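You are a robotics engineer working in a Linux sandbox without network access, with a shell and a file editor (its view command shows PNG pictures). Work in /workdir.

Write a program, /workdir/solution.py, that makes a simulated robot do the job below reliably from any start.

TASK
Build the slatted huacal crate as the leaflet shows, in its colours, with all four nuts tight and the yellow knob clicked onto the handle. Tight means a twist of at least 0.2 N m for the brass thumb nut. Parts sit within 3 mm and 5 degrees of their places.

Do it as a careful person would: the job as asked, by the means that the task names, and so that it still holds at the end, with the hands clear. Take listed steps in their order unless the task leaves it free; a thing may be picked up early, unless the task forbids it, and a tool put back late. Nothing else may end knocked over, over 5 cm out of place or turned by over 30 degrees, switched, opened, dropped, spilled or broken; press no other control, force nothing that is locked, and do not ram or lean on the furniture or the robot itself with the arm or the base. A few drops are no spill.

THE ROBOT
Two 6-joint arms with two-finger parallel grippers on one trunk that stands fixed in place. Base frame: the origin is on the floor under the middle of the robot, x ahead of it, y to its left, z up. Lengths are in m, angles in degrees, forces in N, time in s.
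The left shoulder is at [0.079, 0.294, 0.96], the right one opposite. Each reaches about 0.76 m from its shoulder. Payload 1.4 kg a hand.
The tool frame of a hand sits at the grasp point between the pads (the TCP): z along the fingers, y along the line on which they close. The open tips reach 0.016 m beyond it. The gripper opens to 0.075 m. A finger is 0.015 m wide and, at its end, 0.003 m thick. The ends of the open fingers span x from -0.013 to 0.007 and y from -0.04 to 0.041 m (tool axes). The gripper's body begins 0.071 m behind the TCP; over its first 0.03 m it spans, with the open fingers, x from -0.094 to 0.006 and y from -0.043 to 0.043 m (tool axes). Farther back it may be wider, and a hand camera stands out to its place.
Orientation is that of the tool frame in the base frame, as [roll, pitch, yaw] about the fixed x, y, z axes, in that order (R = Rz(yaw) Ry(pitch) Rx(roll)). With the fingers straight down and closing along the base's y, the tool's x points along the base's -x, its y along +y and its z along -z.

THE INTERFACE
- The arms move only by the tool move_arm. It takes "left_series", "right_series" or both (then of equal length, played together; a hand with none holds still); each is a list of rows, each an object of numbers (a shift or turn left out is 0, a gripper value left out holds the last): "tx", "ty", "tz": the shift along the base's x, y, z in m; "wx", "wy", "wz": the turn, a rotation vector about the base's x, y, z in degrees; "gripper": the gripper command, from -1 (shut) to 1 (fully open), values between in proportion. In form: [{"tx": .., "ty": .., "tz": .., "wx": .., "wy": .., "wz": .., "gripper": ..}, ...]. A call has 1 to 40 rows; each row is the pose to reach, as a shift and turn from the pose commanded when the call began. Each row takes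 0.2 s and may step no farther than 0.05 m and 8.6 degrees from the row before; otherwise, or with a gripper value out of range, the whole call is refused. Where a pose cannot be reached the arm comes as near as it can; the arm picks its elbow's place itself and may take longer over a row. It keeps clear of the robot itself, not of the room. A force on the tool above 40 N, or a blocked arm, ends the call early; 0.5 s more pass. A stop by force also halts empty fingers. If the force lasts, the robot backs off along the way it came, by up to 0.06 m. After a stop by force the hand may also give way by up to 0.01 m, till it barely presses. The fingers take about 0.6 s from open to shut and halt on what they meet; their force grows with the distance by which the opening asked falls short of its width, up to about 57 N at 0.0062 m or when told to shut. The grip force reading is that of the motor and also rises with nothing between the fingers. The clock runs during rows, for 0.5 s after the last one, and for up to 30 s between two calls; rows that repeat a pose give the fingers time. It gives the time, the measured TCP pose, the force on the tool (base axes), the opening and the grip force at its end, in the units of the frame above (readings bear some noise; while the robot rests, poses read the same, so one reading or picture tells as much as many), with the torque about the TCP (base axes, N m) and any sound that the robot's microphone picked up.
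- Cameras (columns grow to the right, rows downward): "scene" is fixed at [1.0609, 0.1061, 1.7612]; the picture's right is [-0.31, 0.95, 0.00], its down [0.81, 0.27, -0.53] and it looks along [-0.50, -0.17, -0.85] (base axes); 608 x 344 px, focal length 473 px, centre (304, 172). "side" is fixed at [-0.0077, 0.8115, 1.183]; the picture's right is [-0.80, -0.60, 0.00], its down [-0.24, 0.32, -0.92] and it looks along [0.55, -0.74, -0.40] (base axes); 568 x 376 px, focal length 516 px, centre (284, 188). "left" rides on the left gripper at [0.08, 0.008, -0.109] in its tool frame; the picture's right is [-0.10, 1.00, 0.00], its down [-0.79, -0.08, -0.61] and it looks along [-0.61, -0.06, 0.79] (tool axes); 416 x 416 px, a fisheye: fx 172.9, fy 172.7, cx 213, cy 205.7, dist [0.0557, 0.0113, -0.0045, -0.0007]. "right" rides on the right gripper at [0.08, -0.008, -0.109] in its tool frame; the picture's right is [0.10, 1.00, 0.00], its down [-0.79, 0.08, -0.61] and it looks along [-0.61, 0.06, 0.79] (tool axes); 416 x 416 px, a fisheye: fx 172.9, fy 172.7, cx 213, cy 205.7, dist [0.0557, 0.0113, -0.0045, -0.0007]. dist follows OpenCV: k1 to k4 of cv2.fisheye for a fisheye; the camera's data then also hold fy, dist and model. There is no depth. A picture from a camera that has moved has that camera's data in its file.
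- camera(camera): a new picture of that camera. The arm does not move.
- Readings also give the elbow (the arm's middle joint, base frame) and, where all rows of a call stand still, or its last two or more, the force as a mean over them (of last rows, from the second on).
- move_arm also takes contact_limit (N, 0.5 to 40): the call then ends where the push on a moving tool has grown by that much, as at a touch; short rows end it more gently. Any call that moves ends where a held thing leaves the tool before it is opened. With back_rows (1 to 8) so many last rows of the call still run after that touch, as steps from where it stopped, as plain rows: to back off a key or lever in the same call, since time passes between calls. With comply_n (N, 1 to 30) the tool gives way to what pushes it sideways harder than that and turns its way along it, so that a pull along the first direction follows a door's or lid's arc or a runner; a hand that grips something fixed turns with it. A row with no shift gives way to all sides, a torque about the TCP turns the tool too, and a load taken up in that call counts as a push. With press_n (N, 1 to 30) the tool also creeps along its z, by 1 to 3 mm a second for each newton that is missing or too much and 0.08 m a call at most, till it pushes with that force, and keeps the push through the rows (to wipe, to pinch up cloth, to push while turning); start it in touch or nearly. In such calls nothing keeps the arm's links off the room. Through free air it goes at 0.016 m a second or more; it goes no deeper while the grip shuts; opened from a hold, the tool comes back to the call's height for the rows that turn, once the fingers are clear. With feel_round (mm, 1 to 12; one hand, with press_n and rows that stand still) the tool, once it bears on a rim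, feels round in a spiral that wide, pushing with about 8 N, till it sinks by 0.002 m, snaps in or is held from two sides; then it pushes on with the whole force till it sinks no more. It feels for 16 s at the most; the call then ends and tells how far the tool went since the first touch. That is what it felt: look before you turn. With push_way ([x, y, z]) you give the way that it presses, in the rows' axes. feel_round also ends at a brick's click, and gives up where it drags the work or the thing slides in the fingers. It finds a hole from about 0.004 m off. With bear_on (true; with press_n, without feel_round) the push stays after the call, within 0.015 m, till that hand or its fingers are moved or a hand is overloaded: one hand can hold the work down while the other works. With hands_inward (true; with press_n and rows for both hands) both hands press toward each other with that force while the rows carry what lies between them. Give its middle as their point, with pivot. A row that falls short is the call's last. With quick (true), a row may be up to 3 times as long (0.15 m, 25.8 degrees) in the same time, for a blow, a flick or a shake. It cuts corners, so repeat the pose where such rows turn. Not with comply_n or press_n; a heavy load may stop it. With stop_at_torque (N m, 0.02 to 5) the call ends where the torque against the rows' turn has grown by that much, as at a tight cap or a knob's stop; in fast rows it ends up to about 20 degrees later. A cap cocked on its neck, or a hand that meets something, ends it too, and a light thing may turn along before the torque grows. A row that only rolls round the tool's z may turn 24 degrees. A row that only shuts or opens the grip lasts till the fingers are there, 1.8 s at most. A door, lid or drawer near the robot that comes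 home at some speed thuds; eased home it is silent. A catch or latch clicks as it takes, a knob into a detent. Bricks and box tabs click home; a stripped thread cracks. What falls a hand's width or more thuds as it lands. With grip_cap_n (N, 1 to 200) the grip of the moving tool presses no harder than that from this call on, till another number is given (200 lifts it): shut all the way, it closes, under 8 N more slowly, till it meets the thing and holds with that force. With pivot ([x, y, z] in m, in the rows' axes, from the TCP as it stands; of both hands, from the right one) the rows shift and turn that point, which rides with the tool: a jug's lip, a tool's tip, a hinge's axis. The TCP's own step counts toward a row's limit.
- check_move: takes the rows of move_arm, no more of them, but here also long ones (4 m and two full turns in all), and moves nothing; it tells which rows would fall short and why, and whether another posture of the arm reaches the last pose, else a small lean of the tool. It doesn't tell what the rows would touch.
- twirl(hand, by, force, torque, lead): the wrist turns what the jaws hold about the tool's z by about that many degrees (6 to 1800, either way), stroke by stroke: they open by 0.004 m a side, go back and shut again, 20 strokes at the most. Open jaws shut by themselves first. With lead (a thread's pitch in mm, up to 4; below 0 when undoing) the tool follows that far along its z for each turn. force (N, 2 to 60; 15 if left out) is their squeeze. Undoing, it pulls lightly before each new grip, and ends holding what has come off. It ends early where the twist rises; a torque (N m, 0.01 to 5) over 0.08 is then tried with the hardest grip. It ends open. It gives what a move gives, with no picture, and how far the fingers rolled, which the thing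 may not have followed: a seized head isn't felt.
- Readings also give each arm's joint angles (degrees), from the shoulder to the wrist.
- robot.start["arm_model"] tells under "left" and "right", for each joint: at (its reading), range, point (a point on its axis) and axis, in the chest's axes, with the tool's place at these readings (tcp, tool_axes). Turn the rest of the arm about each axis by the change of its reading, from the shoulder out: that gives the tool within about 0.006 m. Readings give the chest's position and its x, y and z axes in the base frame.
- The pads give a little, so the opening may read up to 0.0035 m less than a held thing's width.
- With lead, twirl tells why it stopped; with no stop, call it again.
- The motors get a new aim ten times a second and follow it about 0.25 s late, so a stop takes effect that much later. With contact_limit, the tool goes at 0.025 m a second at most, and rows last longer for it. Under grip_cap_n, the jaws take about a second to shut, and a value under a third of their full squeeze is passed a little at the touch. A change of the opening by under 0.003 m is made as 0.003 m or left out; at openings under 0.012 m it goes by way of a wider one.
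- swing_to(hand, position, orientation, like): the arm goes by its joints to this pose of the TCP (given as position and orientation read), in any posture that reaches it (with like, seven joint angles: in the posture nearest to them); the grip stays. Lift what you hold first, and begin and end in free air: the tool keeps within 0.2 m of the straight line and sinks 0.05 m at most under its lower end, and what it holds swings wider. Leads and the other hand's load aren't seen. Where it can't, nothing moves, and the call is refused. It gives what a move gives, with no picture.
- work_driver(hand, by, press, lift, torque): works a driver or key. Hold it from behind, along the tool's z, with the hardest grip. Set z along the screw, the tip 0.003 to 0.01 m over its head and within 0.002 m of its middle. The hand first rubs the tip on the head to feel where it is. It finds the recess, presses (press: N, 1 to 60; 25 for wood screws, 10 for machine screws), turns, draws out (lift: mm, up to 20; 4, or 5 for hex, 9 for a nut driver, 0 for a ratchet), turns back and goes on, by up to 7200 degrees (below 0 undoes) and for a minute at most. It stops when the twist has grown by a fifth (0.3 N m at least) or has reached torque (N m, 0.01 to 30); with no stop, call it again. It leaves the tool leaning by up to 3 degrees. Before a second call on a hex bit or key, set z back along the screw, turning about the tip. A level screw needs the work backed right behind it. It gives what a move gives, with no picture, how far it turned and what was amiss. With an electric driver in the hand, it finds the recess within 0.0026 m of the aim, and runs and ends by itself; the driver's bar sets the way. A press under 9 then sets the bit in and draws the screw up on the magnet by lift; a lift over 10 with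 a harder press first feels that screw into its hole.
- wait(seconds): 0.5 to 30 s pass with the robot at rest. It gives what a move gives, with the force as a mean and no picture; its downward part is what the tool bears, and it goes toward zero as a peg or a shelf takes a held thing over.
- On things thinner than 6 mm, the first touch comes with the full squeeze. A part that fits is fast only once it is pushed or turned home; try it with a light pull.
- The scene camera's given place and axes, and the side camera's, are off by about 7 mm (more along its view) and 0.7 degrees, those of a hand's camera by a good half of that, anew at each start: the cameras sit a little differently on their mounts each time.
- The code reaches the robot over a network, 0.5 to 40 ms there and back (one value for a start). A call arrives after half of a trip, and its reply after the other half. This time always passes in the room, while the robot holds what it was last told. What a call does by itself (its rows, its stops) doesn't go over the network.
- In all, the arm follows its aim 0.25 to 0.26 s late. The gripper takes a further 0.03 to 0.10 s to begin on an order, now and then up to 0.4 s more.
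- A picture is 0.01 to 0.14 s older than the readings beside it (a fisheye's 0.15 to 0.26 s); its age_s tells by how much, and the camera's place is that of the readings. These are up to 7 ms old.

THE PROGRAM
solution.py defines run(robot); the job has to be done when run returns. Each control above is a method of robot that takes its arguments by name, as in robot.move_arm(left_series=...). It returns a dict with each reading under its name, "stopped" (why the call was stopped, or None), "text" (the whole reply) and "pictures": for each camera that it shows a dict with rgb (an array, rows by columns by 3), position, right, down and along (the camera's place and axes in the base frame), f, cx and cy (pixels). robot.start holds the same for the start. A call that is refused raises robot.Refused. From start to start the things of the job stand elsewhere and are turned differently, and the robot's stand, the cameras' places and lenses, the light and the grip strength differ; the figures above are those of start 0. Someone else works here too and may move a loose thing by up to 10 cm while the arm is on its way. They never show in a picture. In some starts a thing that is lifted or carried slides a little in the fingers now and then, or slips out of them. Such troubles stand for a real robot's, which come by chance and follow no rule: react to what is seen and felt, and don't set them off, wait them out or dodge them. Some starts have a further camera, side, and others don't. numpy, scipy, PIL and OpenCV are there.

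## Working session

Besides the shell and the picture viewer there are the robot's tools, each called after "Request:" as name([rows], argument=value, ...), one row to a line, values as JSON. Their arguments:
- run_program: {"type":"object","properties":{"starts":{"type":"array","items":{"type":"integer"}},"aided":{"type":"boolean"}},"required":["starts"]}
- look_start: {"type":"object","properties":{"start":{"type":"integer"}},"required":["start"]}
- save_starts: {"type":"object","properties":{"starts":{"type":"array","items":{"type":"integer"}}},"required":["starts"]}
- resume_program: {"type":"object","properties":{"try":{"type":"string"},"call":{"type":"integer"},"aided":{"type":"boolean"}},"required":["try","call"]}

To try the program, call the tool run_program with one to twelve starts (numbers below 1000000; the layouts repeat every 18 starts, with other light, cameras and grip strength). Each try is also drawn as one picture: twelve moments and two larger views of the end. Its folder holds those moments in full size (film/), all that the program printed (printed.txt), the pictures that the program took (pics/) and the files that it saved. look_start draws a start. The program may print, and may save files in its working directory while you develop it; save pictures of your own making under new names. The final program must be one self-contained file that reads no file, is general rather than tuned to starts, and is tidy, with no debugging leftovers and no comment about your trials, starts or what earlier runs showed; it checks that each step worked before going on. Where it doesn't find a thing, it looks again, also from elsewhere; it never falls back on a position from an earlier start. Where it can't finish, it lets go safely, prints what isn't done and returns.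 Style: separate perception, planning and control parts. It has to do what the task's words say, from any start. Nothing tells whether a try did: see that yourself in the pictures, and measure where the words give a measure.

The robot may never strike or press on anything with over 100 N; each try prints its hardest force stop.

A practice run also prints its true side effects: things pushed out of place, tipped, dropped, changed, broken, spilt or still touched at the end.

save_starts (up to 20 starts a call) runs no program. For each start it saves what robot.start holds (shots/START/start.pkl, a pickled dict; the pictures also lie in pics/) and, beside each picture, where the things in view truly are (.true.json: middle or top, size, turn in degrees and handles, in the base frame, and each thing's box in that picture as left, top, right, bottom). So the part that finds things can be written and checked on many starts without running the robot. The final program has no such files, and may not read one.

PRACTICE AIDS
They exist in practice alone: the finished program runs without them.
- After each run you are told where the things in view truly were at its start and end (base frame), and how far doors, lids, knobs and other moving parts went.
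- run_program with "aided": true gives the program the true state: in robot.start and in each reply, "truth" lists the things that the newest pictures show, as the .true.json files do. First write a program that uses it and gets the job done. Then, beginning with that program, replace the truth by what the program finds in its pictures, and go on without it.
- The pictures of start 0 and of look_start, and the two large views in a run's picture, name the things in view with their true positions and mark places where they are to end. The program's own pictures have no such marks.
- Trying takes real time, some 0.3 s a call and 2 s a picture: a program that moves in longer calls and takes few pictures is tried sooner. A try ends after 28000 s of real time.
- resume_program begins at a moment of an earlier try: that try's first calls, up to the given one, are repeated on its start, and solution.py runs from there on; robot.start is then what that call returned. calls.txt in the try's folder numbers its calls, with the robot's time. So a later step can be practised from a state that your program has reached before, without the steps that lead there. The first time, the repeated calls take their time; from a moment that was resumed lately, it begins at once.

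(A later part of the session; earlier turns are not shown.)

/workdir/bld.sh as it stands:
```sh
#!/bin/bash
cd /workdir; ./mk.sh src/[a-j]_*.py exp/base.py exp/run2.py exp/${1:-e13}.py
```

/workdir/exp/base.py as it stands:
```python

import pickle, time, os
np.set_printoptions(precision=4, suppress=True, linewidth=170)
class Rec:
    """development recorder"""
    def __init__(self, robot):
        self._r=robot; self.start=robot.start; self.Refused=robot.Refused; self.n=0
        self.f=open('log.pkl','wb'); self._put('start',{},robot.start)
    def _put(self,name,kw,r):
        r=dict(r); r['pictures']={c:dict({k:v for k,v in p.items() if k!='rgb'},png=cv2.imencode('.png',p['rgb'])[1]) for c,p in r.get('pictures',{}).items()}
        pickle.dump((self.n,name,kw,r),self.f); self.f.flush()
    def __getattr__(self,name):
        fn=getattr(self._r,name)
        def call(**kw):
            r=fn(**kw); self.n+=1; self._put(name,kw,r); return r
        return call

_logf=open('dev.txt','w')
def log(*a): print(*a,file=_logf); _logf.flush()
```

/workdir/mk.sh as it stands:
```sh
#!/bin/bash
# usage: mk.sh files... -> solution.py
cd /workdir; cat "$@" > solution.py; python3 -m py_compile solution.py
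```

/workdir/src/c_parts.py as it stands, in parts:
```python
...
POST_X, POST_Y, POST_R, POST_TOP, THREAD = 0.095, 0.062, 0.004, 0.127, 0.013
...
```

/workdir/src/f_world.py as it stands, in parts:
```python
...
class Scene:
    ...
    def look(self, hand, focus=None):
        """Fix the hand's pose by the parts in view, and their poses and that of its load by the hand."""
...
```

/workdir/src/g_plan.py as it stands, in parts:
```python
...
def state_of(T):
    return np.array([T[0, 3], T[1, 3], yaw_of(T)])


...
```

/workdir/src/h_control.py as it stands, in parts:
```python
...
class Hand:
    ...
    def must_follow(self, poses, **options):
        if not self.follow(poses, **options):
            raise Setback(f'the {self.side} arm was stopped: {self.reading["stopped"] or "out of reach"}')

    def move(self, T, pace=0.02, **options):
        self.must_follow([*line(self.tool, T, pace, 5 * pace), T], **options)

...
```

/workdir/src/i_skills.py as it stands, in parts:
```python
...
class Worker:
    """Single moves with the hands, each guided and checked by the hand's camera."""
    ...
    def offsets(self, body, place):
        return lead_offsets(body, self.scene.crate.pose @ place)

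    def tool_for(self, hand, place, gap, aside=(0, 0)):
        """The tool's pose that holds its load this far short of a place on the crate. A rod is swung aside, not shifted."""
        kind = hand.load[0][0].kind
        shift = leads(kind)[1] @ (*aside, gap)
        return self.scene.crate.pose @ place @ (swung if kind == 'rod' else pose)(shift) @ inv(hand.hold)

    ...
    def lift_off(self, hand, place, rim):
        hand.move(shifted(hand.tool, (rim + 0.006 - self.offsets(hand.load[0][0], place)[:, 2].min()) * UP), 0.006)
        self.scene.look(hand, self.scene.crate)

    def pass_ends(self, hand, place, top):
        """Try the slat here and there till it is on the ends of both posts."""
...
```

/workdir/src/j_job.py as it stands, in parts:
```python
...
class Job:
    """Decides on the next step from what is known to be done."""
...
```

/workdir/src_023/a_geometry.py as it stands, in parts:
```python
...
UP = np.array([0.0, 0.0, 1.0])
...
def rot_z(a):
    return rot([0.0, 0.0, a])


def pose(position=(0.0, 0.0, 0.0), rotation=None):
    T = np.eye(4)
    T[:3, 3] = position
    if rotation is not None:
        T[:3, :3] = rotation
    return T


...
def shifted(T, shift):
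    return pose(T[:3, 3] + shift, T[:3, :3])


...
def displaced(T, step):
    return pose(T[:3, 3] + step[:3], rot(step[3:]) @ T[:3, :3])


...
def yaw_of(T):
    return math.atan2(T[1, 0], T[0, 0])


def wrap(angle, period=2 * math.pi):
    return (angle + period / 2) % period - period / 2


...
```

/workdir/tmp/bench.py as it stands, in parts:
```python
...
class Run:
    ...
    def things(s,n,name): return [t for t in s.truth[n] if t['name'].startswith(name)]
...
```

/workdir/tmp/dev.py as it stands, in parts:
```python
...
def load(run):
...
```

View /workdir/tmp/a.png

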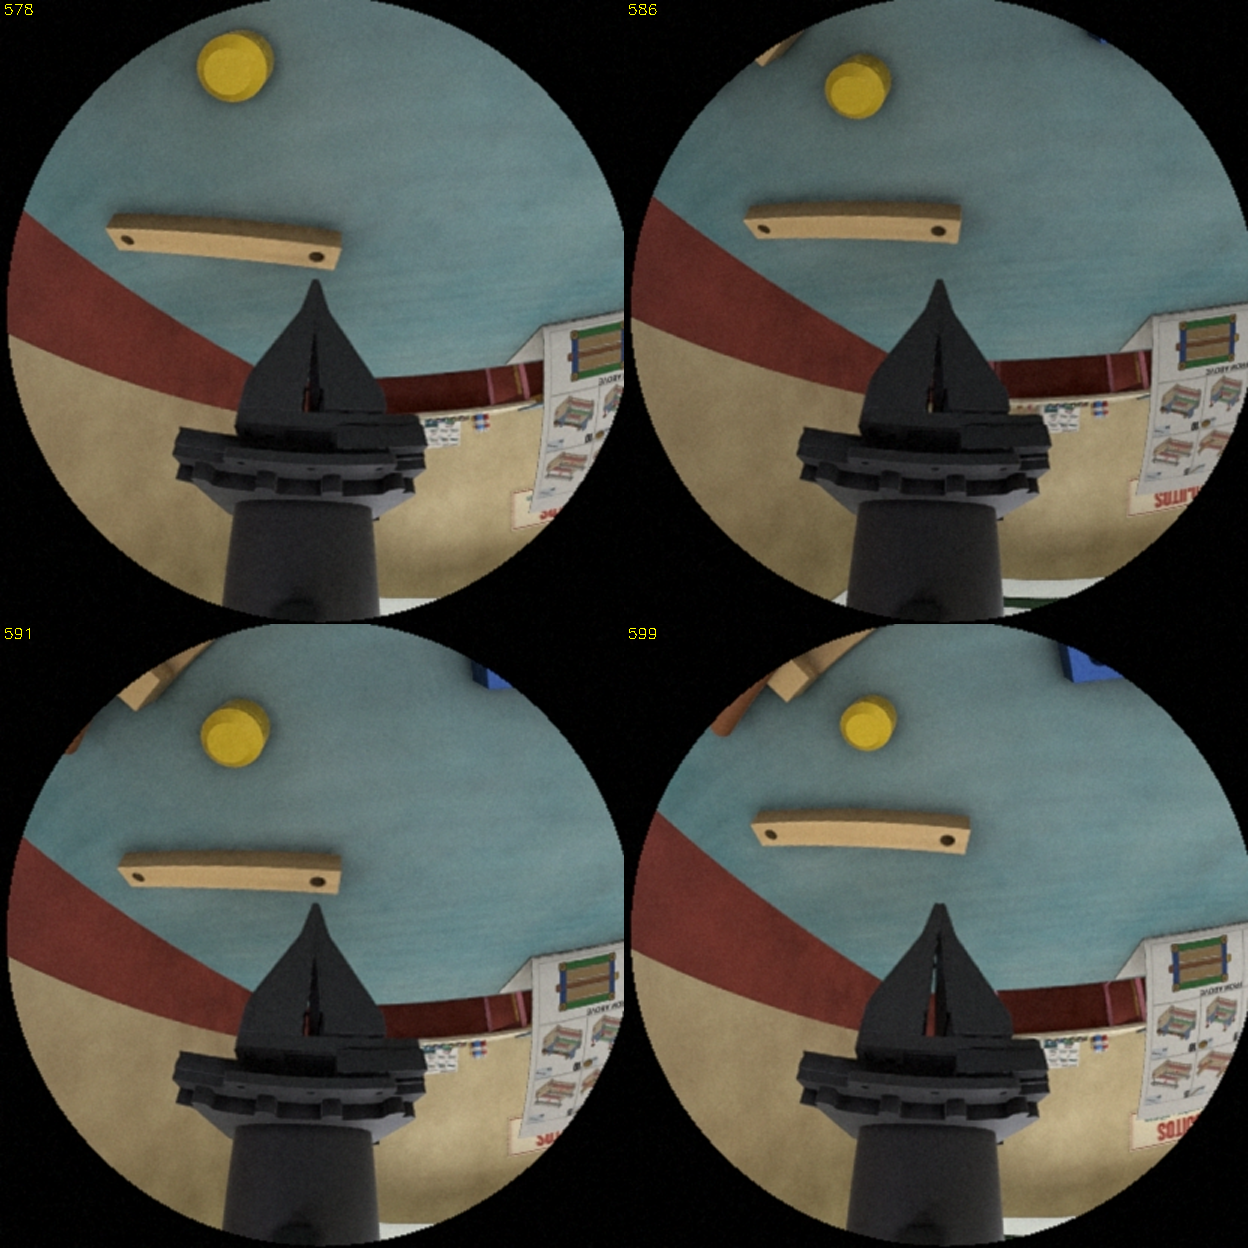

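```bash
cd /workdir && cat tmp/replay.py tmp/bench.py; grep -c "by colour" runs/025_*/dev.txt; (time python3 tmp/replay.py 025_start21 > /dev/null) 2>&1 | tail -3 & (python3 tmp/replay.py 025_start23 | tail -2); wait
```

```text
"""replay a run with its own solution.py; record the state before each look"""
import os,sys,pickle,time
os.environ.setdefault('OPENBLAS_NUM_THREADS','1')
import cv2, numpy as np
run=sys.argv[1]; d=f'/workdir/bench/{run}'; os.makedirs(d,exist_ok=True); os.chdir(d)
f=open(f'/workdir/runs/{run}/log.pkl','rb')
class End(BaseException): pass
def nxt():
    try: n,name,kw,r=pickle.load(f)
    except EOFError: raise End()
    for p in r.get('pictures',{}).values(): p['rgb']=cv2.imdecode(p.pop('png'),1)
    return name,r
class Robot:
    class Refused(Exception): pass
    def __init__(s): s.start=nxt()[1]; s.n=0
    def __getattr__(s,name):
        def call(**kw):
            k,r=nxt(); s.n+=1
            if k!=name: print('diverged',s.n,k,name); raise End()
            return r
        return call
G={'__name__':'sol'}; exec(compile(open(f'/workdir/runs/{run}/solution.py').read(),'sol','exec'),G)
G['Rec']=lambda r:r; G['dump_state']=lambda *a:None
out=[]; look=G['Scene'].look
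def rec(self,hand,focus=None):
    B=self.bodies; fr=sys._getframe(1); chain=[]
    while fr and len(chain)<6: chain.append(fr.f_code.co_name); fr=fr.f_back
    out.append(dict(n=hand.robot.n+1,side=hand.side,focus=B.index(focus) if focus in B else None,errors=hand.model.errors.copy(),drift=hand.model.drift.copy(),mount=hand.mount,
        reading={k:v for k,v in hand.reading.items() if k not in('pictures','text','truth')},load=[(B.index(b),T.copy()) for b,T in hand.load],bodies=[(b.kind,b.pose.copy()) for b in B],parts=list(self.crate.parts),chain=chain))
    v=look(self,hand,focus); out[-1].update(after=(hand.tool,self.crate.pose.copy(),[b.pose.copy() for b,_ in hand.load])); return v
G['Scene'].look=rec
try: G['run'](Robot())
except End: pass
pickle.dump(out,open('looks.pkl','wb')); print(run,len(out),out[-1]['n'],time.process_time())
exec(open('/workdir/tmp/dev.py').read())
def log(*a): pass
class Run:
    def __init__(s,run):
        s.run=run; s.looks=pickle.load(open(f'/workdir/bench/{run}/looks.pkl','rb')); s.pics={}; s.truth={}
        f=open(f'/workdir/runs/{run}/log.pkl','rb')
        while True:
            try: n,name,kw,r=pickle.load(f)
            except EOFError: break
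            if name=='camera': s.pics[n]=r['pictures']; s.truth[n]=r.get('truth')
    def camera(s,camera):
        p=dict(s.pics[s.n][camera]); p['rgb']=cv2.imdecode(p['png'],1); return {'pictures':{camera:p}}
    def at(s,n): return next(l for l in s.looks if l['n']==n)
    def setup(s,l):
        sc=Scene([Body(k,T.copy()) for k,T in l['bodies']],None,None)
        for k,T in l['parts']: sc.crate.add(k,shifted(T,(DECK_TOP-.015)*UP*s.run.startswith('023')))
        h=Hand.__new__(Hand); h.robot,h.side,h.model=s,l['side'],ArmModel(l['side']); h.model.set_errors(l['errors']); h.model.drift=l['drift'].copy()
        h.mount,h.reading=l['mount'],l['reading']; h.load=[(sc.bodies[i],T.copy()) for i,T in l['load']]; s.n=l['n']; h.carry(h.load)
        return sc,h,(sc.bodies[l['focus']] if l['focus'] is not None else None)
    def series(s,name):
        out=[]; last=None
        for l in s.looks:
            if name in l['chain'] and l['load']:
                if l['chain'][1]==name or last is None: out.append([])
                out[-1].append(l); last=l
            else: last=None
        return out
    def things(s,n,name): return [t for t in s.truth[n] if t['name'].startswith(name)]
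STARTS=(2,3,5,7,10,12,13,16,17)
runs/025_start21/dev.txt:18
runs/025_start23/dev.txt:15
runs/025_start35/dev.txt:21
real	2m14.654s
user	2m11.692s
sys	0m0.497s
calls 1853
025_start23 343 1851 147.10589857
```

```bash
cd /workdir && (python3 tmp/replay.py 025_start35 | tail -1); cat > tmp/b15.py <<'E'
exec(open('/workdir/tmp/bench.py').read())
import re
for run in sys.argv[1:]:
    R=Run(run); col={}; pend=None
    for l in open(f'/workdir/runs/{run}/dev.txt'):
        if 'by colour' in l: pend=l.split('colour')[1].strip()
        m=re.match(r'    look (\d+)',l)
        if m and pend: col[int(m.group(1))]=pend; pend=None
    rows=[]
    for l in R.looks:
        if 'after' not in l or not l['parts'] or l['focus']!=0: continue
        t=R.things(l['n'],'huacal')
        if not t: continue
        t=t[0]; T=l['after'][1]; B=l['bodies'][0][1]
        e=lambda T:np.r_[(T[:2,3]-t['centre'][:2])*1e3,np.degrees(wrap(yaw_of(T)-np.radians(t['yaw']),math.pi))]
        rows.append((l['n'],l['side'][0],l['chain'][1],e(B),e(T)))
    print('==',run)
    for s in 'lr': print(s,np.median([r[4] for r in rows if r[1]==s],0).round(1),np.std([r[4] for r in rows if r[1]==s],0).round(1))
    for i,r in enumerate(rows):
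        if r[0] in col: print(r[0],r[1],r[2],'before',r[3].round(1),'step',col[r[0]],'after',r[4].round(1),'next',rows[min(i+1,len(rows)-1)][4].round(1))
E
python3 tmp/b15.py 025_start21 025_start23 025_start35
```

```text
025_start35 284 1568 116.201995055
== 025_start21
l [-0.2 -0.2  0.3] [2.9 2.  0.3]
r [-0.9  2.2  0.2] [1.2 1.1 0.3]
200 r thread before [-2.   2.8  0.7] step [0.008 0.    0.   ] after [-0.5  2.5  0.5] next [-1.   2.4  0.5]
368 r thread before [-0.2 -1.8 -2.3] step [0.004 0.004 0.04 ] after [-0.2  1.7  0. ] next [-0.7  1.   0. ]
491 r thread before [-0.3  4.4  0.4] step [ 0.    -0.004  0.   ] after [-1.5  2.8  0.3] next [-2.2  3.3  0.4]
761 r pass_ends before [-0.9  2.2  0.5] step [0.004 0.    0.   ] after [2.  2.5 0.4] next [-0.3  1.8  0.5]
822 l find_post before [ 1.4 -1.3  0.9] step [-0.004  0.     0.   ] after [-0.4  1.7  0.7] next [0.3 1.4 0.6]
869 l find_post before [ 2.9 -0.9  0.6] step [-0.004  0.     0.   ] after [1.5 0.6 0.7] next [ 2.1 -0.3  0.7]
948 l close_in before [ 6.5 -2.5 -0.3] step [-0.004  0.     0.   ] after [ 4.3 -1.7 -0.7] next [ 6.2 -1.3 -0.6]
1048 l find_post before [11.1 -5.   0.3] step [-0.012  0.008  0.04 ] after [-1.4  2.1  0.4] next [-0.3  2.5  0.3]
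1053 l line_up before [-0.3  2.5  0.3] step [-0.004 -0.004 -0.04 ] after [-1.9  0.2  0.1] next [-1.   0.2  0.2]
1076 l close_in before [-0.9  0.7  0.1] step [0.004 0.    0.   ] after [ 2.4 -0.1  0.1] next [ 0.3  1.2 -0.1]
1079 l close_in before [ 2.4 -0.1  0.1] step [-0.004  0.     0.   ] after [ 0.3  1.2 -0.1] next [2.2 2.3 0.3]
1171 l find_post before [6.4 1.3 0. ] step [-0.008  0.     0.   ] after [0.3 2.6 0.3] next [-1.4  1.4  0.1]
1220 r stroke before [-1.5  1.5  0.7] step [ 0.    -0.004  0.   ] after [-0.8 -0.5  0.3] next [-0.3  0.7  0.6]
1554 r close_in before [-3.   0.6 -0. ] step [0.004 0.    0.   ] after [-0.5  3.2 -0.3] next [-1.9  3.5 -0.2]
1723 l close_in before [-1.1  0.8  0.6] step [ 0.    -0.004  0.   ] after [-1.2 -3.2  0.6] next [-1.3 -2.2  0.6]
1799 l add_knob before [-1.8  3.4 -0.1] step [ 0.    -0.012  0.   ] after [-0.5 -3.5  0.2] next [-1.9 -4.4  0.1]
1821 r close_in before [-2.1 -4.5 -0.3] step [0.    0.008 0.   ] after [-0.5  2.6 -0.4] next [-1.3  3.1 -0.3]
1835 r return_rest before [0.4 7.9 0.6] step [ 0.    -0.008  0.   ] after [ 0.3  0.8 -0.1] next [ 0.3  0.8 -0.1]
== 025_start23
l [-2.5  2.   0.2] [1.7 1.9 0.4]
r [-3.2  3.2  0.3] [2.2 1.5 0.4]
436 r thread before [-4.8  3.6  0.1] step [0.004 0.    0.   ] after [-4.   2.7 -0.2] next [-4.1  2.4 -0.1]
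624 r thread before [-3.1  3.6  0.7] step [0.004 0.    0.   ] after [-2.9  2.7  0.6] next [-3.   2.2  0.7]
913 r thread before [-5.   6.5  1.1] step [ 0.004 -0.004  0.   ] after [-1.8  4.3  0. ] next [-1.8  4.   0. ]
1185 l find_post before [-8.4  9.2  0.2] step [ 0.004 -0.008  0.   ] after [-3.7  4.5  0.2] next [-4.7  4.2  0.2]
1211 l close_in before [-8.7  1.6  3.2] step [ 0.008  0.    -0.04 ] after [-1.9  3.7  0.3] next [-1.   4.8  0.6]
1313 l find_post before [-6.8  3.8  0.5] step [0.004 0.    0.   ] after [-2.1  4.2  0.8] next [-2.6  4.2  0.6]
1337 r close_in before [6.  1.4 1.8] step [-0.012  0.    -0.04 ] after [-5.   1.   0.2] next [-4.3  2.   0.3]
1467 r close_in before [-1.5  2.1  0.5] step [-0.004  0.     0.   ] after [-6.3  3.4 -0.1] next [-6.2  3.8 -0.1]
1553 r close_in before [-10.9  -0.4   0.6] step [0.004 0.    0.   ] after [-7.5  1.   0.7] next [-8.9  2.   0.9]
1564 l close_in before [-8.9  2.   0.9] step [0.004 0.    0.   ] after [-2.4  2.7  0.6] next [-1.8  3.6  0.7]
1620 r close_in before [-3.  -0.   0.7] step [0.    0.004 0.   ] after [-2.9  5.2  0.9] next [-1.9  4.4  0.7]
1789 r close_in before [-7.2  4.5  1.2] step [0.004 0.    0.   ] after [-3.1  5.4  0.8] next [-3.   5.1  0.8]
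1799 l add_knob before [-3.   4.1  0.8] step [ 0.    -0.008  0.   ] after [-5. -2.  1.] next [-4.9 -1.5  0.7]
1815 l close_in before [-5.  -2.4  0.5] step [0.004 0.004 0.   ] after [-0.4  2.2  0.9] next [-1.3  1.9  0.8]
1830 l return_rest before [-4.7 -4.6  0.4] step [0.    0.008 0.   ] after [-4.1  4.   0.7] next [-4.1  4.   0.7]
== 025_start35
l [1.9 3.9 0.2] [2.9 1.6 0.4]
r [2.3 4.3 0.5] [1.3 2.5 0.3]
402 r thread before [1.6 4.2 1. ] step [0.004 0.    0.   ] after [2.  4.7 1. ] next [1.7 4.9 0.9]
559 r thread before [ 1.6  3.8 -0.1] step [0.004 0.    0.   ] after [2.6 4.6 0.2] next [2.7 4.3 0.3]
746 r thread before [ 7.3 -1.9 -1. ] step [-0.004  0.012  0.04 ] after [3.2 5.9 0.7] next [3.2 6.  0.7]
771 r add_slat before [6.6 5.1 1.3] step [-0.004  0.     0.   ] after [4.2 6.  1. ] next [0.5 5.2 1. ]
787 r find_post before [ 3.5  7.1 -0.9] step [-0.004 -0.004  0.04 ] after [0.5 5.2 1. ] next [0.5 5.2 1. ]
833 r stroke before [2.2 5.1 0.8] step [ 0.    -0.004  0.   ] after [3.1 0.3 0.4] next [3.6 0.3 0.5]
873 r stroke before [5.2 0.1 0.9] step [0.    0.004 0.   ] after [5.  4.4 0.9] next [5.8 4.3 0.8]
919 l find_post before [5.3 4.1 0.8] step [-0.004  0.     0.04 ] after [1.9 5.5 0.9] next [2.3 5.  0.9]
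1069 l stroke before [4.9 6.3 0.3] step [-0.004  0.    -0.04 ] after [4.4 6.5 0.3] next [5.  5.3 0.2]
1101 l stroke before [8.7 6.  0.6] step [-0.004  0.     0.   ] after [7.4 5.4 0.1] next [8.5 5.5 0.2]
1115 l stroke before [8.5 5.5 0.2] step [-0.004  0.    -0.04 ] after [8.6 5.8 0.1] next [10.3  4.9  0.4]
1130 l stroke before [10.3  4.9  0.4] step [-0.004  0.    -0.04 ] after [9.7 5.5 0. ] next [9.9 5.6 0.1]
1161 l find_post before [-0.   3.   1.2] step [0.004 0.004 0.   ] after [2.2 4.4 1.1] next [2.1 4.4 1.1]
1186 r close_in before [2.1 3.9 1.1] step [-0.004  0.     0.   ] after [-0.2  4.   0.9] next [0.5 5.  0.8]
1261 r stroke before [ 4.  -2.6  1.1] step [0.    0.004 0.   ] after [ 4.9 -1.6  0.6] next [3.9 2.8 0.4]
1270 r stroke before [ 4.9 -1.6  0.6] step [0.    0.004 0.   ] after [3.9 2.8 0.4] next [4.6 4.5 0.3]
1292 l close_in before [2.8 4.2 0.4] step [-0.004  0.     0.   ] after [1.8 3.6 0.1] next [2.8 4.1 0.4]
1339 l close_in before [2.8 5.2 0.4] step [ 0.    -0.004  0.   ] after [2.5 2.  0.4] next [2.  1.7 0.3]
1509 l add_knob before [1.8 5.  0.5] step [ 0.    -0.012  0.   ] after [1.6 0.1 0.6] next [ 0.4 -0.6  0.4]
1527 r close_in before [-0.3 -1.   0.1] step [0.004 0.004 0.   ] after [2.9 4.2 0.3] next [2.2 5.  0.4]
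1542 r return_rest before [5.4 9.5 0.8] step [ 0.    -0.008  0.   ] after [5.4 3.  0.4] next [5.4 3.  0.4]
```

```bash
cd /workdir && cat > exp/e14.py <<'E'
MOST_SETBACKS=4; MAXCALLS=100000; RESUME=('025_start23',729)
def _tail(T): return [shifted(T, -d * UP) for d in (0.009, 0.013, 0.016, 0.016)]
def _w(T,size,z0,z1,n=36,period=6,twist=4.4,tilt=0.0,zamp=0.0,zper=4,axis=None):
    out=[]
    for k in range(1,n+1):
        lean=axis*tilt*min(1,k/3)*(1 if k<n*0.8 else 0) if tilt else np.zeros(3)
        out.append(displaced(T,np.r_[size*math.sin(2*math.pi*k/period)*rot_z(1.14*k/period)[:,0]+(z0+(z1-z0)*k/n+zamp*math.cos(2*math.pi*k/zper))*UP, lean+UP*twist*size*math.sin(4.32*k/period)]))
    return out
def _circ(T,size,z0,z1,n=36):
    return [displaced(T,np.r_[size*(0.4+0.6*k/n)*rot_z(0.8*k)[:,0]+(z0+(z1-z0)*k/n)*UP,0,0,0.035*math.sin(1.9*k)]) for k in range(1,n+1)]
STR={'now':lambda T,a,h:_w(T,.004,.003,-.005),
     'tilt':lambda T,a,h:_w(T,.005,.002,-.007,tilt=.003/h,axis=a),
     'dither':lambda T,a,h:_w(T,.005,-.003,-.005,period=9,zamp=.007),
     'slow':lambda T,a,h:_w(T,.005,-.005,-.008,period=12),
     'twist':lambda T,a,h:_w(T,.004,-.003,-.008,twist=12),
     'firm':lambda T,a,h:_w(T,.008,-.010,-.012,period=8),
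     'circ':lambda T,a,h:_circ(T,.005,-.003,-.008)}
def pass_shoulders(self,hand,place,rim):
    body=hand.load[0][0]; half=body.shape.holes[0][0][0]; res={k:[] for k in STR}
    for rep in range(99):
        for name,f in STR.items():
            T=self.tool_for(hand,place,rim); a=body.pose[:3,1]; P=f(T,a,half)+_tail(T)
            hs=[]
            for part in (P[:18],P[18:36],P[36:]):
                hand.must_follow(part,touching=True); hs.append((self.offsets(body,place)[:,2]-rim)*1e3)
            ok=hs[-1].max()<-6.5; res[name].append(int(ok))
            log('    trial',name,int(ok),np.round(np.ravel(hs),1),np.round(hand.force),(state_of(self.scene.crate.pose)*(1e3,1e3,57.3)).round(1))
            if rep>=5 and ok:
                log('RES',body.kind,res); print(body.kind,{k:'%d/%d'%(sum(v),len(v)) for k,v in res.items()}); return
            hand.move(shifted(hand.tool,(rim+0.006-self.offsets(body,place)[:,2].min())*UP),0.006)
            self.scene.look(hand,self.scene.crate)
            if self.offsets(body,place)[:,2].max()>rim+0.0115:
                log('    off'); self.lift_off(hand,place,rim+THREAD); self.pass_ends(hand,place,rim+THREAD)
Worker.pass_shoulders=pass_shoulders
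_t=Job.tasks
Job.tasks=lambda self:(t for t in _t(self) if 'layer' in t[0])
E
./bld.sh e14
```

```text
(no output)
```

Request:
resume_program(try="025_start23", call=729, aided=true)

```text
start 23: the program ran to its end; ended at 2506 s after 640 calls; force stops 0; side effects: none; picture: runs/026_start23/film.png
truly, at the start (base frame, m): huacal floor middle [0.507, -0.003, 0.803], turned -88.0 degrees; short slat middle [0.544, -0.148, 0.747], turned 3.0 degrees; short slat middle [0.524, -0.22, 0.747], turned 2.0 degrees; red slat middle [0.507, 0.352, 0.747], turned 8.0 degrees; red slat middle [0.502, 0.158, 0.747], turned 177.0 degrees; short slat middle [0.584, -0.315, 0.747], turned -19.0 degrees; short slat middle [0.587, -0.385, 0.747], turned 176.0 degrees; white slat middle [0.515, 0.221, 0.747], turned 5.0 degrees; white slat middle [0.298, 0.423, 0.747], turned 95.0 degrees; short slat middle [0.383, -0.469, 0.747], turned -67.0 degrees; short slat middle [0.551, -0.45, 0.747], turned 7.0 degrees; green slat middle [0.5, 0.443, 0.747], turned -5.0 degrees; green slat middle [0.51, 0.272, 0.747], turned 1.0 degrees; blue handle end middle [0.353, -0.309, 0.773], turned 160.0 degrees; blue handle end middle [0.295, -0.152, 0.773], turned -91.0 degrees; wooden handle rod middle [0.393, -0.006, 0.758], turned -180.0 degrees
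truly, at the end (base frame, m): huacal floor middle [0.388, -0.002, 0.803], turned -81.0 degrees; short slat middle [0.402, -0.096, 0.791], turned 9.0 degrees; short slat middle [0.373, 0.092, 0.763], turned 9.0 degrees; red slat middle [0.449, 0.006, 0.777], turned -81.0 degrees; red slat middle [0.327, -0.012, 0.777], turned 98.0 degrees; short slat middle [0.402, -0.096, 0.819], turned 9.0 degrees; short slat middle [0.375, 0.091, 0.819], turned 9.0 degrees; white slat middle [0.328, -0.012, 0.805], turned -81.0 degrees; white slat middle [0.449, 0.006, 0.805], turned -81.0 degrees; short slat middle [0.401, -0.096, 0.763], turned 8.0 degrees; short slat middle [0.373, 0.091, 0.791], turned 8.0 degrees; green slat middle [0.328, -0.012, 0.833], turned -81.0 degrees; green slat middle [0.449, 0.006, 0.833], turned -81.0 degrees; blue handle end middle [0.403, -0.096, 0.873], turned -171.0 degrees; blue handle end middle [0.374, 0.092, 0.873], turned -171.0 degrees; wooden handle rod middle [0.303, -0.441, 0.758], turned 15.0 degrees
green {'now': '3/6', 'tilt': '3/6', 'dither': '0/5', 'slow': '3/5', 'twist': '0/5', 'firm': '5/5', 'circ': '3/5'}
blue {'now': '5/6', 'tilt': '5/5', 'dither': '2/5', 'slow': '5/5', 'twist': '5/5', 'firm': '5/5', 'circ': '5/5'}
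blue {'now': '3/6', 'tilt': '3/6', 'dither': '3/5', 'slow': '5/5', 'twist': '4/5', 'firm': '3/5', 'circ': '3/5'}
left: []
calls 1368
```

```bash
cd /workdir; grep -h "trial\|^thread\|  off" runs/026_start23/dev.txt | cut -c1-130
```

```text
thread left green [ 0.    -0.062  0.086] t 1158.3
    trial now 0 [-1.  -0.5 -0.3 -0.5 -1.2 -1.8] [-1.  1.  5.] [381.8  11.7  89.1]
    trial tilt 1 [-4.   2.6 -1.5 -1.5 -8.7 -8.8] [ 1. -0.  1.] [381.7  12.4  89.1]
    trial dither 0 [-0.  -0.8  2.5  2.  -0.8 -1.9] [ 1. -2.  6.] [381.5  11.5  89.2]
    trial slow 0 [ 2.   0.6 -0.9 -1.  -1.2 -2. ] [ 0. -1.  4.] [381.1  11.1  89.2]
    off
    trial twist 0 [-0.7 -0.9 -0.7 -1.6 -1.1 -2.3] [-1.  2.  5.] [381.1  10.6  89.2]
    trial firm 1 [ -8.1  -9.7 -18.5 -16.8 -19.8 -18.5] [ 0. -1. -1.] [382.3  10.3  89.2]
    trial circ 1 [ -0.8  -2.2  -4.5  -5.7  -9.6 -10.5] [0. 0. 0.] [381.5   9.5  89.5]
    trial now 1 [-0.1  0.2 -3.6 -3.9 -7.8 -8.5] [-0. -0.  0.] [381.5   9.6  89.5]
    trial tilt 1 [-4.5  2.2 -4.7 -4.7 -7.7 -7.3] [ 0. -0. -0.] [381.3   9.1  89.5]
    trial dither 0 [ 0.2 -1.2  5.9  6.5 -6.3 -6.4] [-0. -0. -1.] [381.2   9.   89.5]
    trial slow 1 [-1.5 -1.8 -2.7 -2.3 -7.6 -7.6] [ 0. -0. -0.] [382.3   9.4  89.7]
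    trial twist 0 [ 0.  -1.  -1.  -1.4 -1.4 -1.9] [ 1. -0.  4.] [381.    8.4  89.5]
    trial firm 1 [ -7.4  -8.9  -9.8  -9.1 -11.7 -11. ] [ 1.  0. -2.] [381.6   8.   89.5]
    trial circ 1 [-2.  -3.3 -1.3 -2.6 -6.8 -7.4] [-1. -0.  0.] [380.9   7.4  89.5]
    trial now 1 [  0.6   0.6  -3.2  -3.6  -9.3 -10.1] [-2.  0.  0.] [381.1   7.   89.3]
    trial tilt 0 [-1.5  4.7 -2.6 -1.7 -6.8 -5.9] [-0. -0.  0.] [380.8   6.2  89.3]
    trial dither 0 [-0.7 -0.6  7.1  7.8 -6.5 -6.7] [ 2. -2. -0.] [380.9   6.2  89.4]
    trial slow 0 [ 1.3  0.2 -0.3 -0.3 -1.3 -1.3] [0. 0. 5.] [380.3   5.8  89.3]
    trial twist 0 [ 0.2 -0.7  0.2 -1.  -5.6 -6.4] [-0.  0. -0.] [380.4   5.7  89.4]
    trial firm 1 [ -7.2  -8.5 -11.7 -11.2 -10.4 -10.6] [ 3. -2.  0.] [380.9   4.9  89.2]
    trial circ 1 [ 0.3 -1.5 -0.6 -1.1 -7.5 -7.6] [ 2. -1.  1.] [380.5   3.8  89.2]
    trial now 0 [ 0.6  0.7  1.5  0.6 -0.7 -1.3] [0. 0. 4.] [380.2   3.5  89. ]
    trial tilt 0 [-4.7  1.2  0.7 -0.4 -1.1 -1.9] [ 0. -2.  4.] [380.7   3.9  89.2]
    trial dither 0 [-1.1 -0.5  4.9  4.7 -2.6 -3.1] [0. 1. 3.] [380.9   3.5  89.1]
    trial slow 1 [-1.3 -2.5 -5.9 -5.7 -9.  -9.5] [ 1. -0.  0.] [381.    3.6  89.1]
    trial twist 0 [-1.7 -2.1 -3.1 -3.5 -4.9 -5.7] [-1. -0.  0.] [380.8   3.8  88.9]
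    trial firm 1 [ -1.8  -4.5  -9.7  -9.2 -12.  -11.2] [ 0. -1. -1.] [380.8   3.7  88.2]
    trial circ 0 [ 0.7 -0.8  0.7 -0.5 -5.3 -6.2] [ 0.  0. -0.] [381.    3.1  87.9]
    trial now 1 [ 2.8  2.4 -0.5 -1.7 -6.7 -7.5] [-1.  1. -0.] [381.6   2.8  87.9]
    trial tilt 0 [ 0.1  5.   1.1  0.9  0.1 -1.1] [-0.  0.  5.] [381.4   2.8  87.8]
    trial dither 0 [-0.4 -0.9  6.5  6.5 -0.7 -1.6] [-1.  1.  5.] [381.9   2.   87.6]
    trial slow 1 [  0.6  -0.9  -5.2  -5.   -9.8 -10. ] [ 0. -0.  0.] [382.    2.2  87.4]
    trial twist 0 [ 0.9 -0.7  0.3 -0.8 -5.8 -6.7] [ 1. -0.  0.] [382.    1.8  87.4]
    trial firm 1 [ -7.6  -9.8  -7.4  -7.8  -9.9 -10. ] [-1.  0. -0.] [382.6   1.4  87.4]
    trial circ 0 [-0.5 -1.6 -0.4 -2.3 -5.8 -7. ] [1. 0. 0.] [382.    0.8  87.4]
    trial now 0 [ 2.9  2.4 -0.  -1.8 -5.5 -7.3] [-0.  0.  0.] [382.9   0.5  87.2]
    trial tilt 1 [-5.6  1.4 -0.9 -1.3 -7.6 -8.3] [0. 0. 1.] [382.7   0.4  87.3]
thread right blue [-0.095  0.     0.1  ] t 1626.4
    trial now 1 [ -1.3  -0.5  -5.1  -4.7 -12.7 -12.3] [ 1.  0. -1.] [382.4   1.3  87.4]
    trial tilt 1 [ -4.5   0.5  -5.2  -4.7 -11.4 -11.1] [1. 0. 0.] [383.1   1.3  87.2]
    trial dither 0 [-1.8 -1.4  2.5  2.1 -4.6 -2.8] [0. 0. 5.] [382.7   1.4  87.4]
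    trial slow 1 [ -4.3  -4.   -6.7  -6.8 -11.5 -11.2] [ 0.  1. -0.] [382.9   1.4  87.5]
    trial twist 1 [ -2.2  -1.   -3.8  -2.2 -10.3  -9.3] [-2. -2. -1.] [383.    1.3  87.4]
    trial firm 1 [-9.4 -6.8 -8.5 -7.7 -9.  -8.2] [-0. -1.  0.] [383.2   1.2  87.8]
    trial circ 1 [-2.6 -2.3 -5.1 -2.8 -8.7 -6.6] [ 1.  0. -0.] [382.9   0.5  88.3]
    trial now 0 [ 0.9  1.3 -0.5  0.4 -1.9 -0.3] [-1.  1.  7.] [383.6   0.4  88.3]
    trial tilt 1 [-2.9  3.1 -3.2 -2.  -9.5 -7.9] [ 1. -0.  1.] [383.3   0.6  88.5]
    trial dither 1 [ -1.4   0.5   1.2   1.4 -10.7  -9.5] [ 0. -0.  0.] [383.2   0.6  88.6]
    trial slow 1 [ -2.6  -2.   -5.6  -5.5 -11.8 -11. ] [ 1.  0. -0.] [383.6   0.7  88.6]
    trial twist 1 [-4.  -3.7 -5.2 -4.4 -9.5 -8.4] [ 1.  1. -1.] [383.9   0.6  88.6]
    trial firm 1 [-9.6 -7.7 -8.1 -7.6 -8.2 -7.9] [ 0. -0. -1.] [383.6   0.3  89.2]
    trial circ 1 [ -3.3  -3.4  -6.9  -5.2 -10.6  -9.2] [-0.  0. -0.] [383.6  -0.1  89.7]
    trial now 1 [  0.1   0.   -3.   -2.7 -10.8 -10.2] [ 0. -1.  0.] [383.9  -0.2  89.8]
    trial tilt 1 [-1.6  3.3 -2.1 -1.8 -9.2 -8.9] [ 0.  0. -0.] [384.    0.1  89.8]
    trial dither 1 [-0.8 -0.9  1.8  0.3 -8.9 -9. ] [-1.  1.  0.] [384.5  -0.1  89.9]
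    trial slow 1 [ -2.8  -3.   -4.   -4.5 -11.1 -10.9] [ 0.  1. -0.] [384.9  -0.   89.9]
    trial twist 1 [ -4.7  -4.8  -5.4  -4.7 -11.4 -10.7] [1. 0. 0.] [385.    0.4  90. ]
    trial firm 1 [-8.4 -6.5 -9.1 -8.3 -8.5 -7.9] [-0. -1. -0.] [384.6   0.1  90.3]
    trial circ 1 [ -2.   -1.6  -6.6  -5.2 -10.7  -9.8] [ 1.  1. -1.] [385.5  -0.1  90.5]
    trial now 1 [ 2.5  2.4 -1.4 -1.1 -9.7 -9.4] [-0.  1.  1.] [385.5  -0.6  91. ]
    trial tilt 1 [-0.7  3.6 -3.5 -3.5 -9.5 -8.9] [-1.  0.  0.] [385.4   0.2  91. ]
    trial dither 0 [-1.3 -1.   2.1  1.5 -4.3 -3.8] [1. 1. 6.] [386.2  -0.2  90.9]
    trial slow 1 [ -2.   -1.9  -4.6  -4.3 -10.9 -10.2] [-0.  1.  0.] [385.6  -0.7  91.1]
    trial twist 1 [-1.2 -1.  -4.2 -3.3 -7.9 -6.8] [ 0. -1.  0.] [386.1  -0.1  91. ]
    trial firm 1 [ -8.6  -5.8  -9.1  -8.3 -11.7 -10.6] [0. 0. 1.] [385.7  -0.8  91.6]
    trial circ 1 [ -2.9  -2.   -5.5  -2.6 -10.   -8.5] [-1.  0.  1.] [385.7  -0.4  91.9]
    trial now 1 [ 3.7  3.8 -1.8 -1.1 -8.2 -6.7] [-0. -1.  0.] [386.   -0.4  92.2]
    trial tilt 1 [ -1.8   4.3  -3.5  -1.7 -11.2 -10. ] [-1. -1. -0.] [385.9  -0.4  92.2]
    trial dither 0 [ 0.8  1.3  4.   4.8 -1.9  0.1] [-2. -0.  7.] [386.1  -0.1  92.4]
    trial slow 1 [-2.3 -1.9 -5.  -5.  -9.7 -9.1] [ 1.  0. -0.] [386.4   0.2  92.5]
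    trial twist 1 [-3.5 -2.8 -5.3 -4.3 -9.4 -8.2] [ 0. -1.  0.] [386.4   0.3  92.7]
    trial firm 1 [-9.2 -7.5 -7.5 -6.5 -8.7 -7.2] [-0. -0. -0.] [387.    0.5  93.2]
    trial circ 1 [-0.9 -0.5 -5.7 -3.7 -9.3 -7.5] [-0.  0.  0.] [387.6   1.   93.7]
    trial now 1 [  1.9   2.4  -1.3  -0.8 -10.4  -9.6] [-0.  0. -1.] [388.2   1.   93.9]
thread right blue [0.095 0.    0.1  ] t 2063.5
    trial now 1 [ 2.5  2.3 -1.9 -2.3 -8.5 -9.3] [-0.  0.  0.] [388.1   1.   94.1]
    trial tilt 0 [-2.4  3.  -0.1 -1.1 -1.1 -2.1] [-0.  1.  4.] [388.7  -0.2  93.9]
    trial dither 1 [ -0.8  -1.7   0.7   0.8 -10.9 -11.2] [1. 2. 1.] [389.    0.1  94. ]
    trial slow 1 [ -3.1  -2.8  -8.6  -7.8 -13.3 -12.7] [ 1.  1. -0.] [389.9  -0.6  93.8]
    trial twist 1 [ 0.  -0.3 -4.7 -4.4 -7.7 -7.6] [ 0.  0. -0.] [390.2  -0.4  93.8]
    trial firm 1 [-4.2 -4.8 -8.  -8.2 -7.9 -7.9] [ 1. -0. -0.] [389.9   0.3  93.6]
    trial circ 1 [ 0.2  0.7 -2.3 -3.1 -7.9 -8.7] [-0.  0. -1.] [389.9   0.7  93.6]
    trial now 0 [ 1.2  1.2 -0.6 -0.8 -0.7 -2.3] [-1.  0.  5.] [390.3   0.6  93.4]
    trial tilt 1 [ -6.7  -1.   -3.8  -4.2 -10.  -10.6] [-0.  1.  1.] [390.5   0.9  93.4]
    trial dither 0 [ 0.  -0.9  1.7  1.6 -1.3 -2.9] [1. 0. 4.] [390.4   1.3  93.5]
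    trial slow 1 [ -2.2  -2.6  -5.6  -5.8 -12.  -12.6] [-0. -0. -1.] [390.8   1.4  93.5]
    trial twist 0 [-4.6 -5.2 -2.4 -3.4 -5.7 -6.7] [1. 1. 0.] [391.1   1.2  93.4]
    trial firm 0 [-2.4 -4.6 -7.8 -8.5 -6.4 -7.2] [-0.  0. -0.] [391.5   0.9  93.2]
    trial circ 0 [ 1.9  0.9 -4.1 -5.5 -5.9 -7.4] [-0.  0. -0.] [390.6   1.8  93.6]
    trial now 1 [ 3.9  4.1  0.1 -0.7 -8.6 -9.6] [ 0.  0. -0.] [391.3   1.9  93.4]
    trial tilt 0 [-0.4  4.2 -1.6 -2.8 -5.  -6.2] [-0.  0. -1.] [391.4   2.4  93.5]
    trial dither 0 [-2.2 -2.3 -0.1  0.3 -2.4 -3.8] [0. 1. 5.] [391.4   2.2  93.4]
    trial slow 1 [ -5.   -5.2  -6.2  -6.5  -9.7 -10.8] [0. 0. 1.] [391.7   2.3  93.5]
    trial twist 1 [-4.4 -5.4 -3.  -4.2 -7.  -7.8] [ 0. -1. -0.] [391.4   2.8  93.6]
    trial firm 1 [-1.2 -3.  -5.2 -5.7 -8.2 -9.1] [-0. -0. -1.] [390.6   2.5  94.4]
    trial circ 0 [ 2.3  1.4 -3.3 -5.2 -5.6 -7.7] [2. 2. 1.] [391.1   2.7  94.8]
    trial now 0 [ 3.3  2.1 -1.2 -2.2 -5.8 -7. ] [0. 1. 0.] [391.3   2.9  95.1]
    trial tilt 0 [ 3.4  7.4 -4.1 -4.7 -6.4 -6.8] [1. 0. 0.] [391.3   2.8  95.1]
    trial dither 1 [  2.1  -0.1   5.9   5.5 -10.1 -10.8] [0. 0. 2.] [391.1   3.3  95.4]
    trial slow 1 [ -3.3  -3.7  -5.6  -5.8 -10.1 -10.5] [-0.  0.  1.] [390.9   3.4  95.4]
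    trial twist 1 [-2.9 -3.2 -5.4 -6.2 -8.7 -9.3] [ 0. -0. -0.] [391.4   3.5  95.3]
    trial firm 1 [-3.7 -5.5 -4.4 -5.1 -7.1 -7.2] [ 0. -0.  0.] [391.5   3.7  95.9]
    trial circ 1 [ -0.9  -1.6  -3.1  -4.5  -9.1 -10.4] [-0. -1. -0.] [390.9   4.1  96.3]
    trial now 1 [ 3.3  3.  -1.4 -1.5 -8.6 -9.5] [ 0.  1. -1.] [390.9   4.   96.4]
    trial tilt 1 [-1.9  3.  -2.2 -3.  -7.3 -8.1] [-0.  0. -0.] [390.7   4.3  96.4]
    trial dither 1 [-3.2 -3.7  5.8  5.5 -7.8 -8.3] [-1. -2. -1.] [390.2   4.7  96.8]
    trial slow 1 [-4.  -4.2 -5.7 -6.4 -8.7 -9.2] [ 0.  1. -1.] [389.8   4.7  97.2]
    trial twist 1 [-6.2 -6.1 -2.7 -3.2 -8.1 -8.5] [-1.  0.  0.] [390.    4.9  97.3]
    trial firm 0 [-2.8 -4.4 -5.1 -5.6 -6.4 -6.9] [-0. -0.  0.] [389.4   4.9  98.2]
    trial circ 1 [ 2.2  1.9 -3.2 -3.9 -6.9 -7.6] [ 0.  0. -2.] [389.9   4.3  98.7]
    trial now 0 [ 1.7  1.5 -1.4 -1.8 -6.1 -6.7] [1. 0. 0.] [389.9   4.1  98.7]
    trial tilt 1 [-3.1  2.4 -2.7 -3.3 -8.2 -8.4] [-1.  0.  0.] [390.3   4.2  98.4]
```

```bash
cd /workdir && ls -la --time-style=full-iso runs/026_start23 | head -20; ls -la --time-style=full-iso runs/026_start23/pics | sed -n '4p;30p;60p;90p;$p'; for r in 025_start21 025_start23 025_start35 024_start2 024_start17; do ls -la --time-style=full-iso runs/$r/film.png runs/$r/solution.py runs/$r/state_*.pkl| sort -k7 | sed -n '1p;2p;10p;$p'; done; head -5 runs/026_start23/calls.txt | cut -c1-200; uptime
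```

```text
total 35752
drwxr-xr-x  4 agent agent     4096 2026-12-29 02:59:37.834325534 +0000 .
drwxr-xr-x 59 agent agent     4096 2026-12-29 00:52:05.270669202 +0000 ..
-rw-r--r--  1 agent agent    29080 1970-01-01 00:00:00.000000000 +0000 calls.txt
-rw-r--r--  1 agent agent    24370 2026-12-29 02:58:46.347348808 +0000 dev.txt
drwxr-xr-x  2 agent agent     4096 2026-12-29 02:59:37.766325537 +0000 film
-rw-r--r--  1 agent agent  1394268 1970-01-01 00:00:00.000000000 +0000 film.png
-rw-r--r--  1 agent agent 34367431 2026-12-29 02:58:46.882327822 +0000 log.pkl
drwxr-xr-x  2 agent agent    12288 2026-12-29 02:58:46.863324548 +0000 pics
-rw-r--r--  1 agent agent      360 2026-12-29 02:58:46.347348808 +0000 printed.txt
-rw-r--r--  1 agent agent   137785 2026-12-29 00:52:05.278839079 +0000 solution.py
-rw-r--r--  1 agent agent   121791 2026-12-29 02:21:36.690225051 +0000 state_1155.pkl
-rw-r--r--  1 agent agent   121784 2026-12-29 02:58:42.738328008 +0000 state_1365.pkl
-rw-r--r--  1 agent agent   121949 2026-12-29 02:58:46.347348808 +0000 state_1368.pkl
-rw-r--r--  1 agent agent   121742 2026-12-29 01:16:22.675721367 +0000 state_729.pkl
-rw-r--r--  1 agent agent   121784 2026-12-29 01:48:20.632592730 +0000 state_951.pkl
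-rw-r--r-- 1 agent agent    277 1970-01-01 00:00:00.000000000 +0000 1004_left.json
-rw-r--r-- 1 agent agent    276 1970-01-01 00:00:00.000000000 +0000 1069_right.json
-rw-r--r-- 1 agent agent    275 1970-01-01 00:00:00.000000000 +0000 1146_right.json
-rw-r--r-- 1 agent agent    277 1970-01-01 00:00:00.000000000 +0000 1225_right.json
-rw-r--r-- 1 agent agent 202372 1970-01-01 00:00:00.000000000 +0000 999_left.png
-rw-r--r-- 1 agent agent 1365505 1970-01-01 00:00:00.000000000 +0000 runs/025_start21/film.png
-rw-r--r-- 1 agent agent  121760 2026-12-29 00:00:45.690133590 +0000 runs/025_start21/state_1638.pkl
-rw-r--r-- 1 agent agent  135464 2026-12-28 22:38:10.001522779 +0000 runs/025_start21/solution.py
-rw-r--r-- 1 agent agent  121757 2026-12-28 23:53:50.809130070 +0000 runs/025_start21/state_1552.pkl
-rw-r--r-- 1 agent agent 1365886 1970-01-01 00:00:00.000000000 +0000 runs/025_start23/film.png
-rw-r--r-- 1 agent agent  121743 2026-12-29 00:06:15.059493389 +0000 runs/025_start23/state_1419.pkl
-rw-r--r-- 1 agent agent  121743 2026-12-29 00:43:07.635065151 +0000 runs/025_start23/state_1830.pkl
-rw-r--r-- 1 agent agent  121918 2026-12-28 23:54:33.243870555 +0000 runs/025_start23/state_1331.pkl
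-rw-r--r-- 1 agent agent 1342789 1970-01-01 00:00:00.000000000 +0000 runs/025_start35/film.png
-rw-r--r-- 1 agent agent  121849 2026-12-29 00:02:59.802174439 +0000 runs/025_start35/state_1277.pkl
-rw-r--r-- 1 agent agent  121843 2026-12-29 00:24:38.043246230 +0000 runs/025_start35/state_1571.pkl
-rw-r--r-- 1 agent agent  121842 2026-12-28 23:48:18.705687595 +0000 runs/025_start35/state_1182.pkl
-rw-r--r-- 1 agent agent 1369265 1970-01-01 00:00:00.000000000 +0000 runs/024_start2/film.png
-rw-r--r-- 1 agent agent  132348 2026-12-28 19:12:38.068716821 +0000 runs/024_start2/solution.py
-rw-r--r-- 1 agent agent  121756 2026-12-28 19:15:57.371574920 +0000 runs/024_start2/state_164.pkl
-rw-r--r-- 1 agent agent  121693 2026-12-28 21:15:08.257431583 +0000 runs/024_start2/state_1726.pkl
-rw-r--r-- 1 agent agent 1428571 1970-01-01 00:00:00.000000000 +0000 runs/024_start17/film.png
-rw-r--r-- 1 agent agent  132348 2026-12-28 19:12:37.667583889 +0000 runs/024_start17/solution.py
-rw-r--r-- 1 agent agent  121760 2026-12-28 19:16:03.182887618 +0000 runs/024_start17/state_170.pkl
-rw-r--r-- 1 agent agent  121995 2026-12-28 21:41:53.111101812 +0000 runs/024_start17/state_2070.pkl
1 3.2 s move_arm
2 3.3 s camera
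3 5.6 s move_arm
4 5.7 s camera
5 7.6 s move_arm
 03:00:14 up 19:34,  0 users,  load average: 0.05, 0.02, 0.00
```

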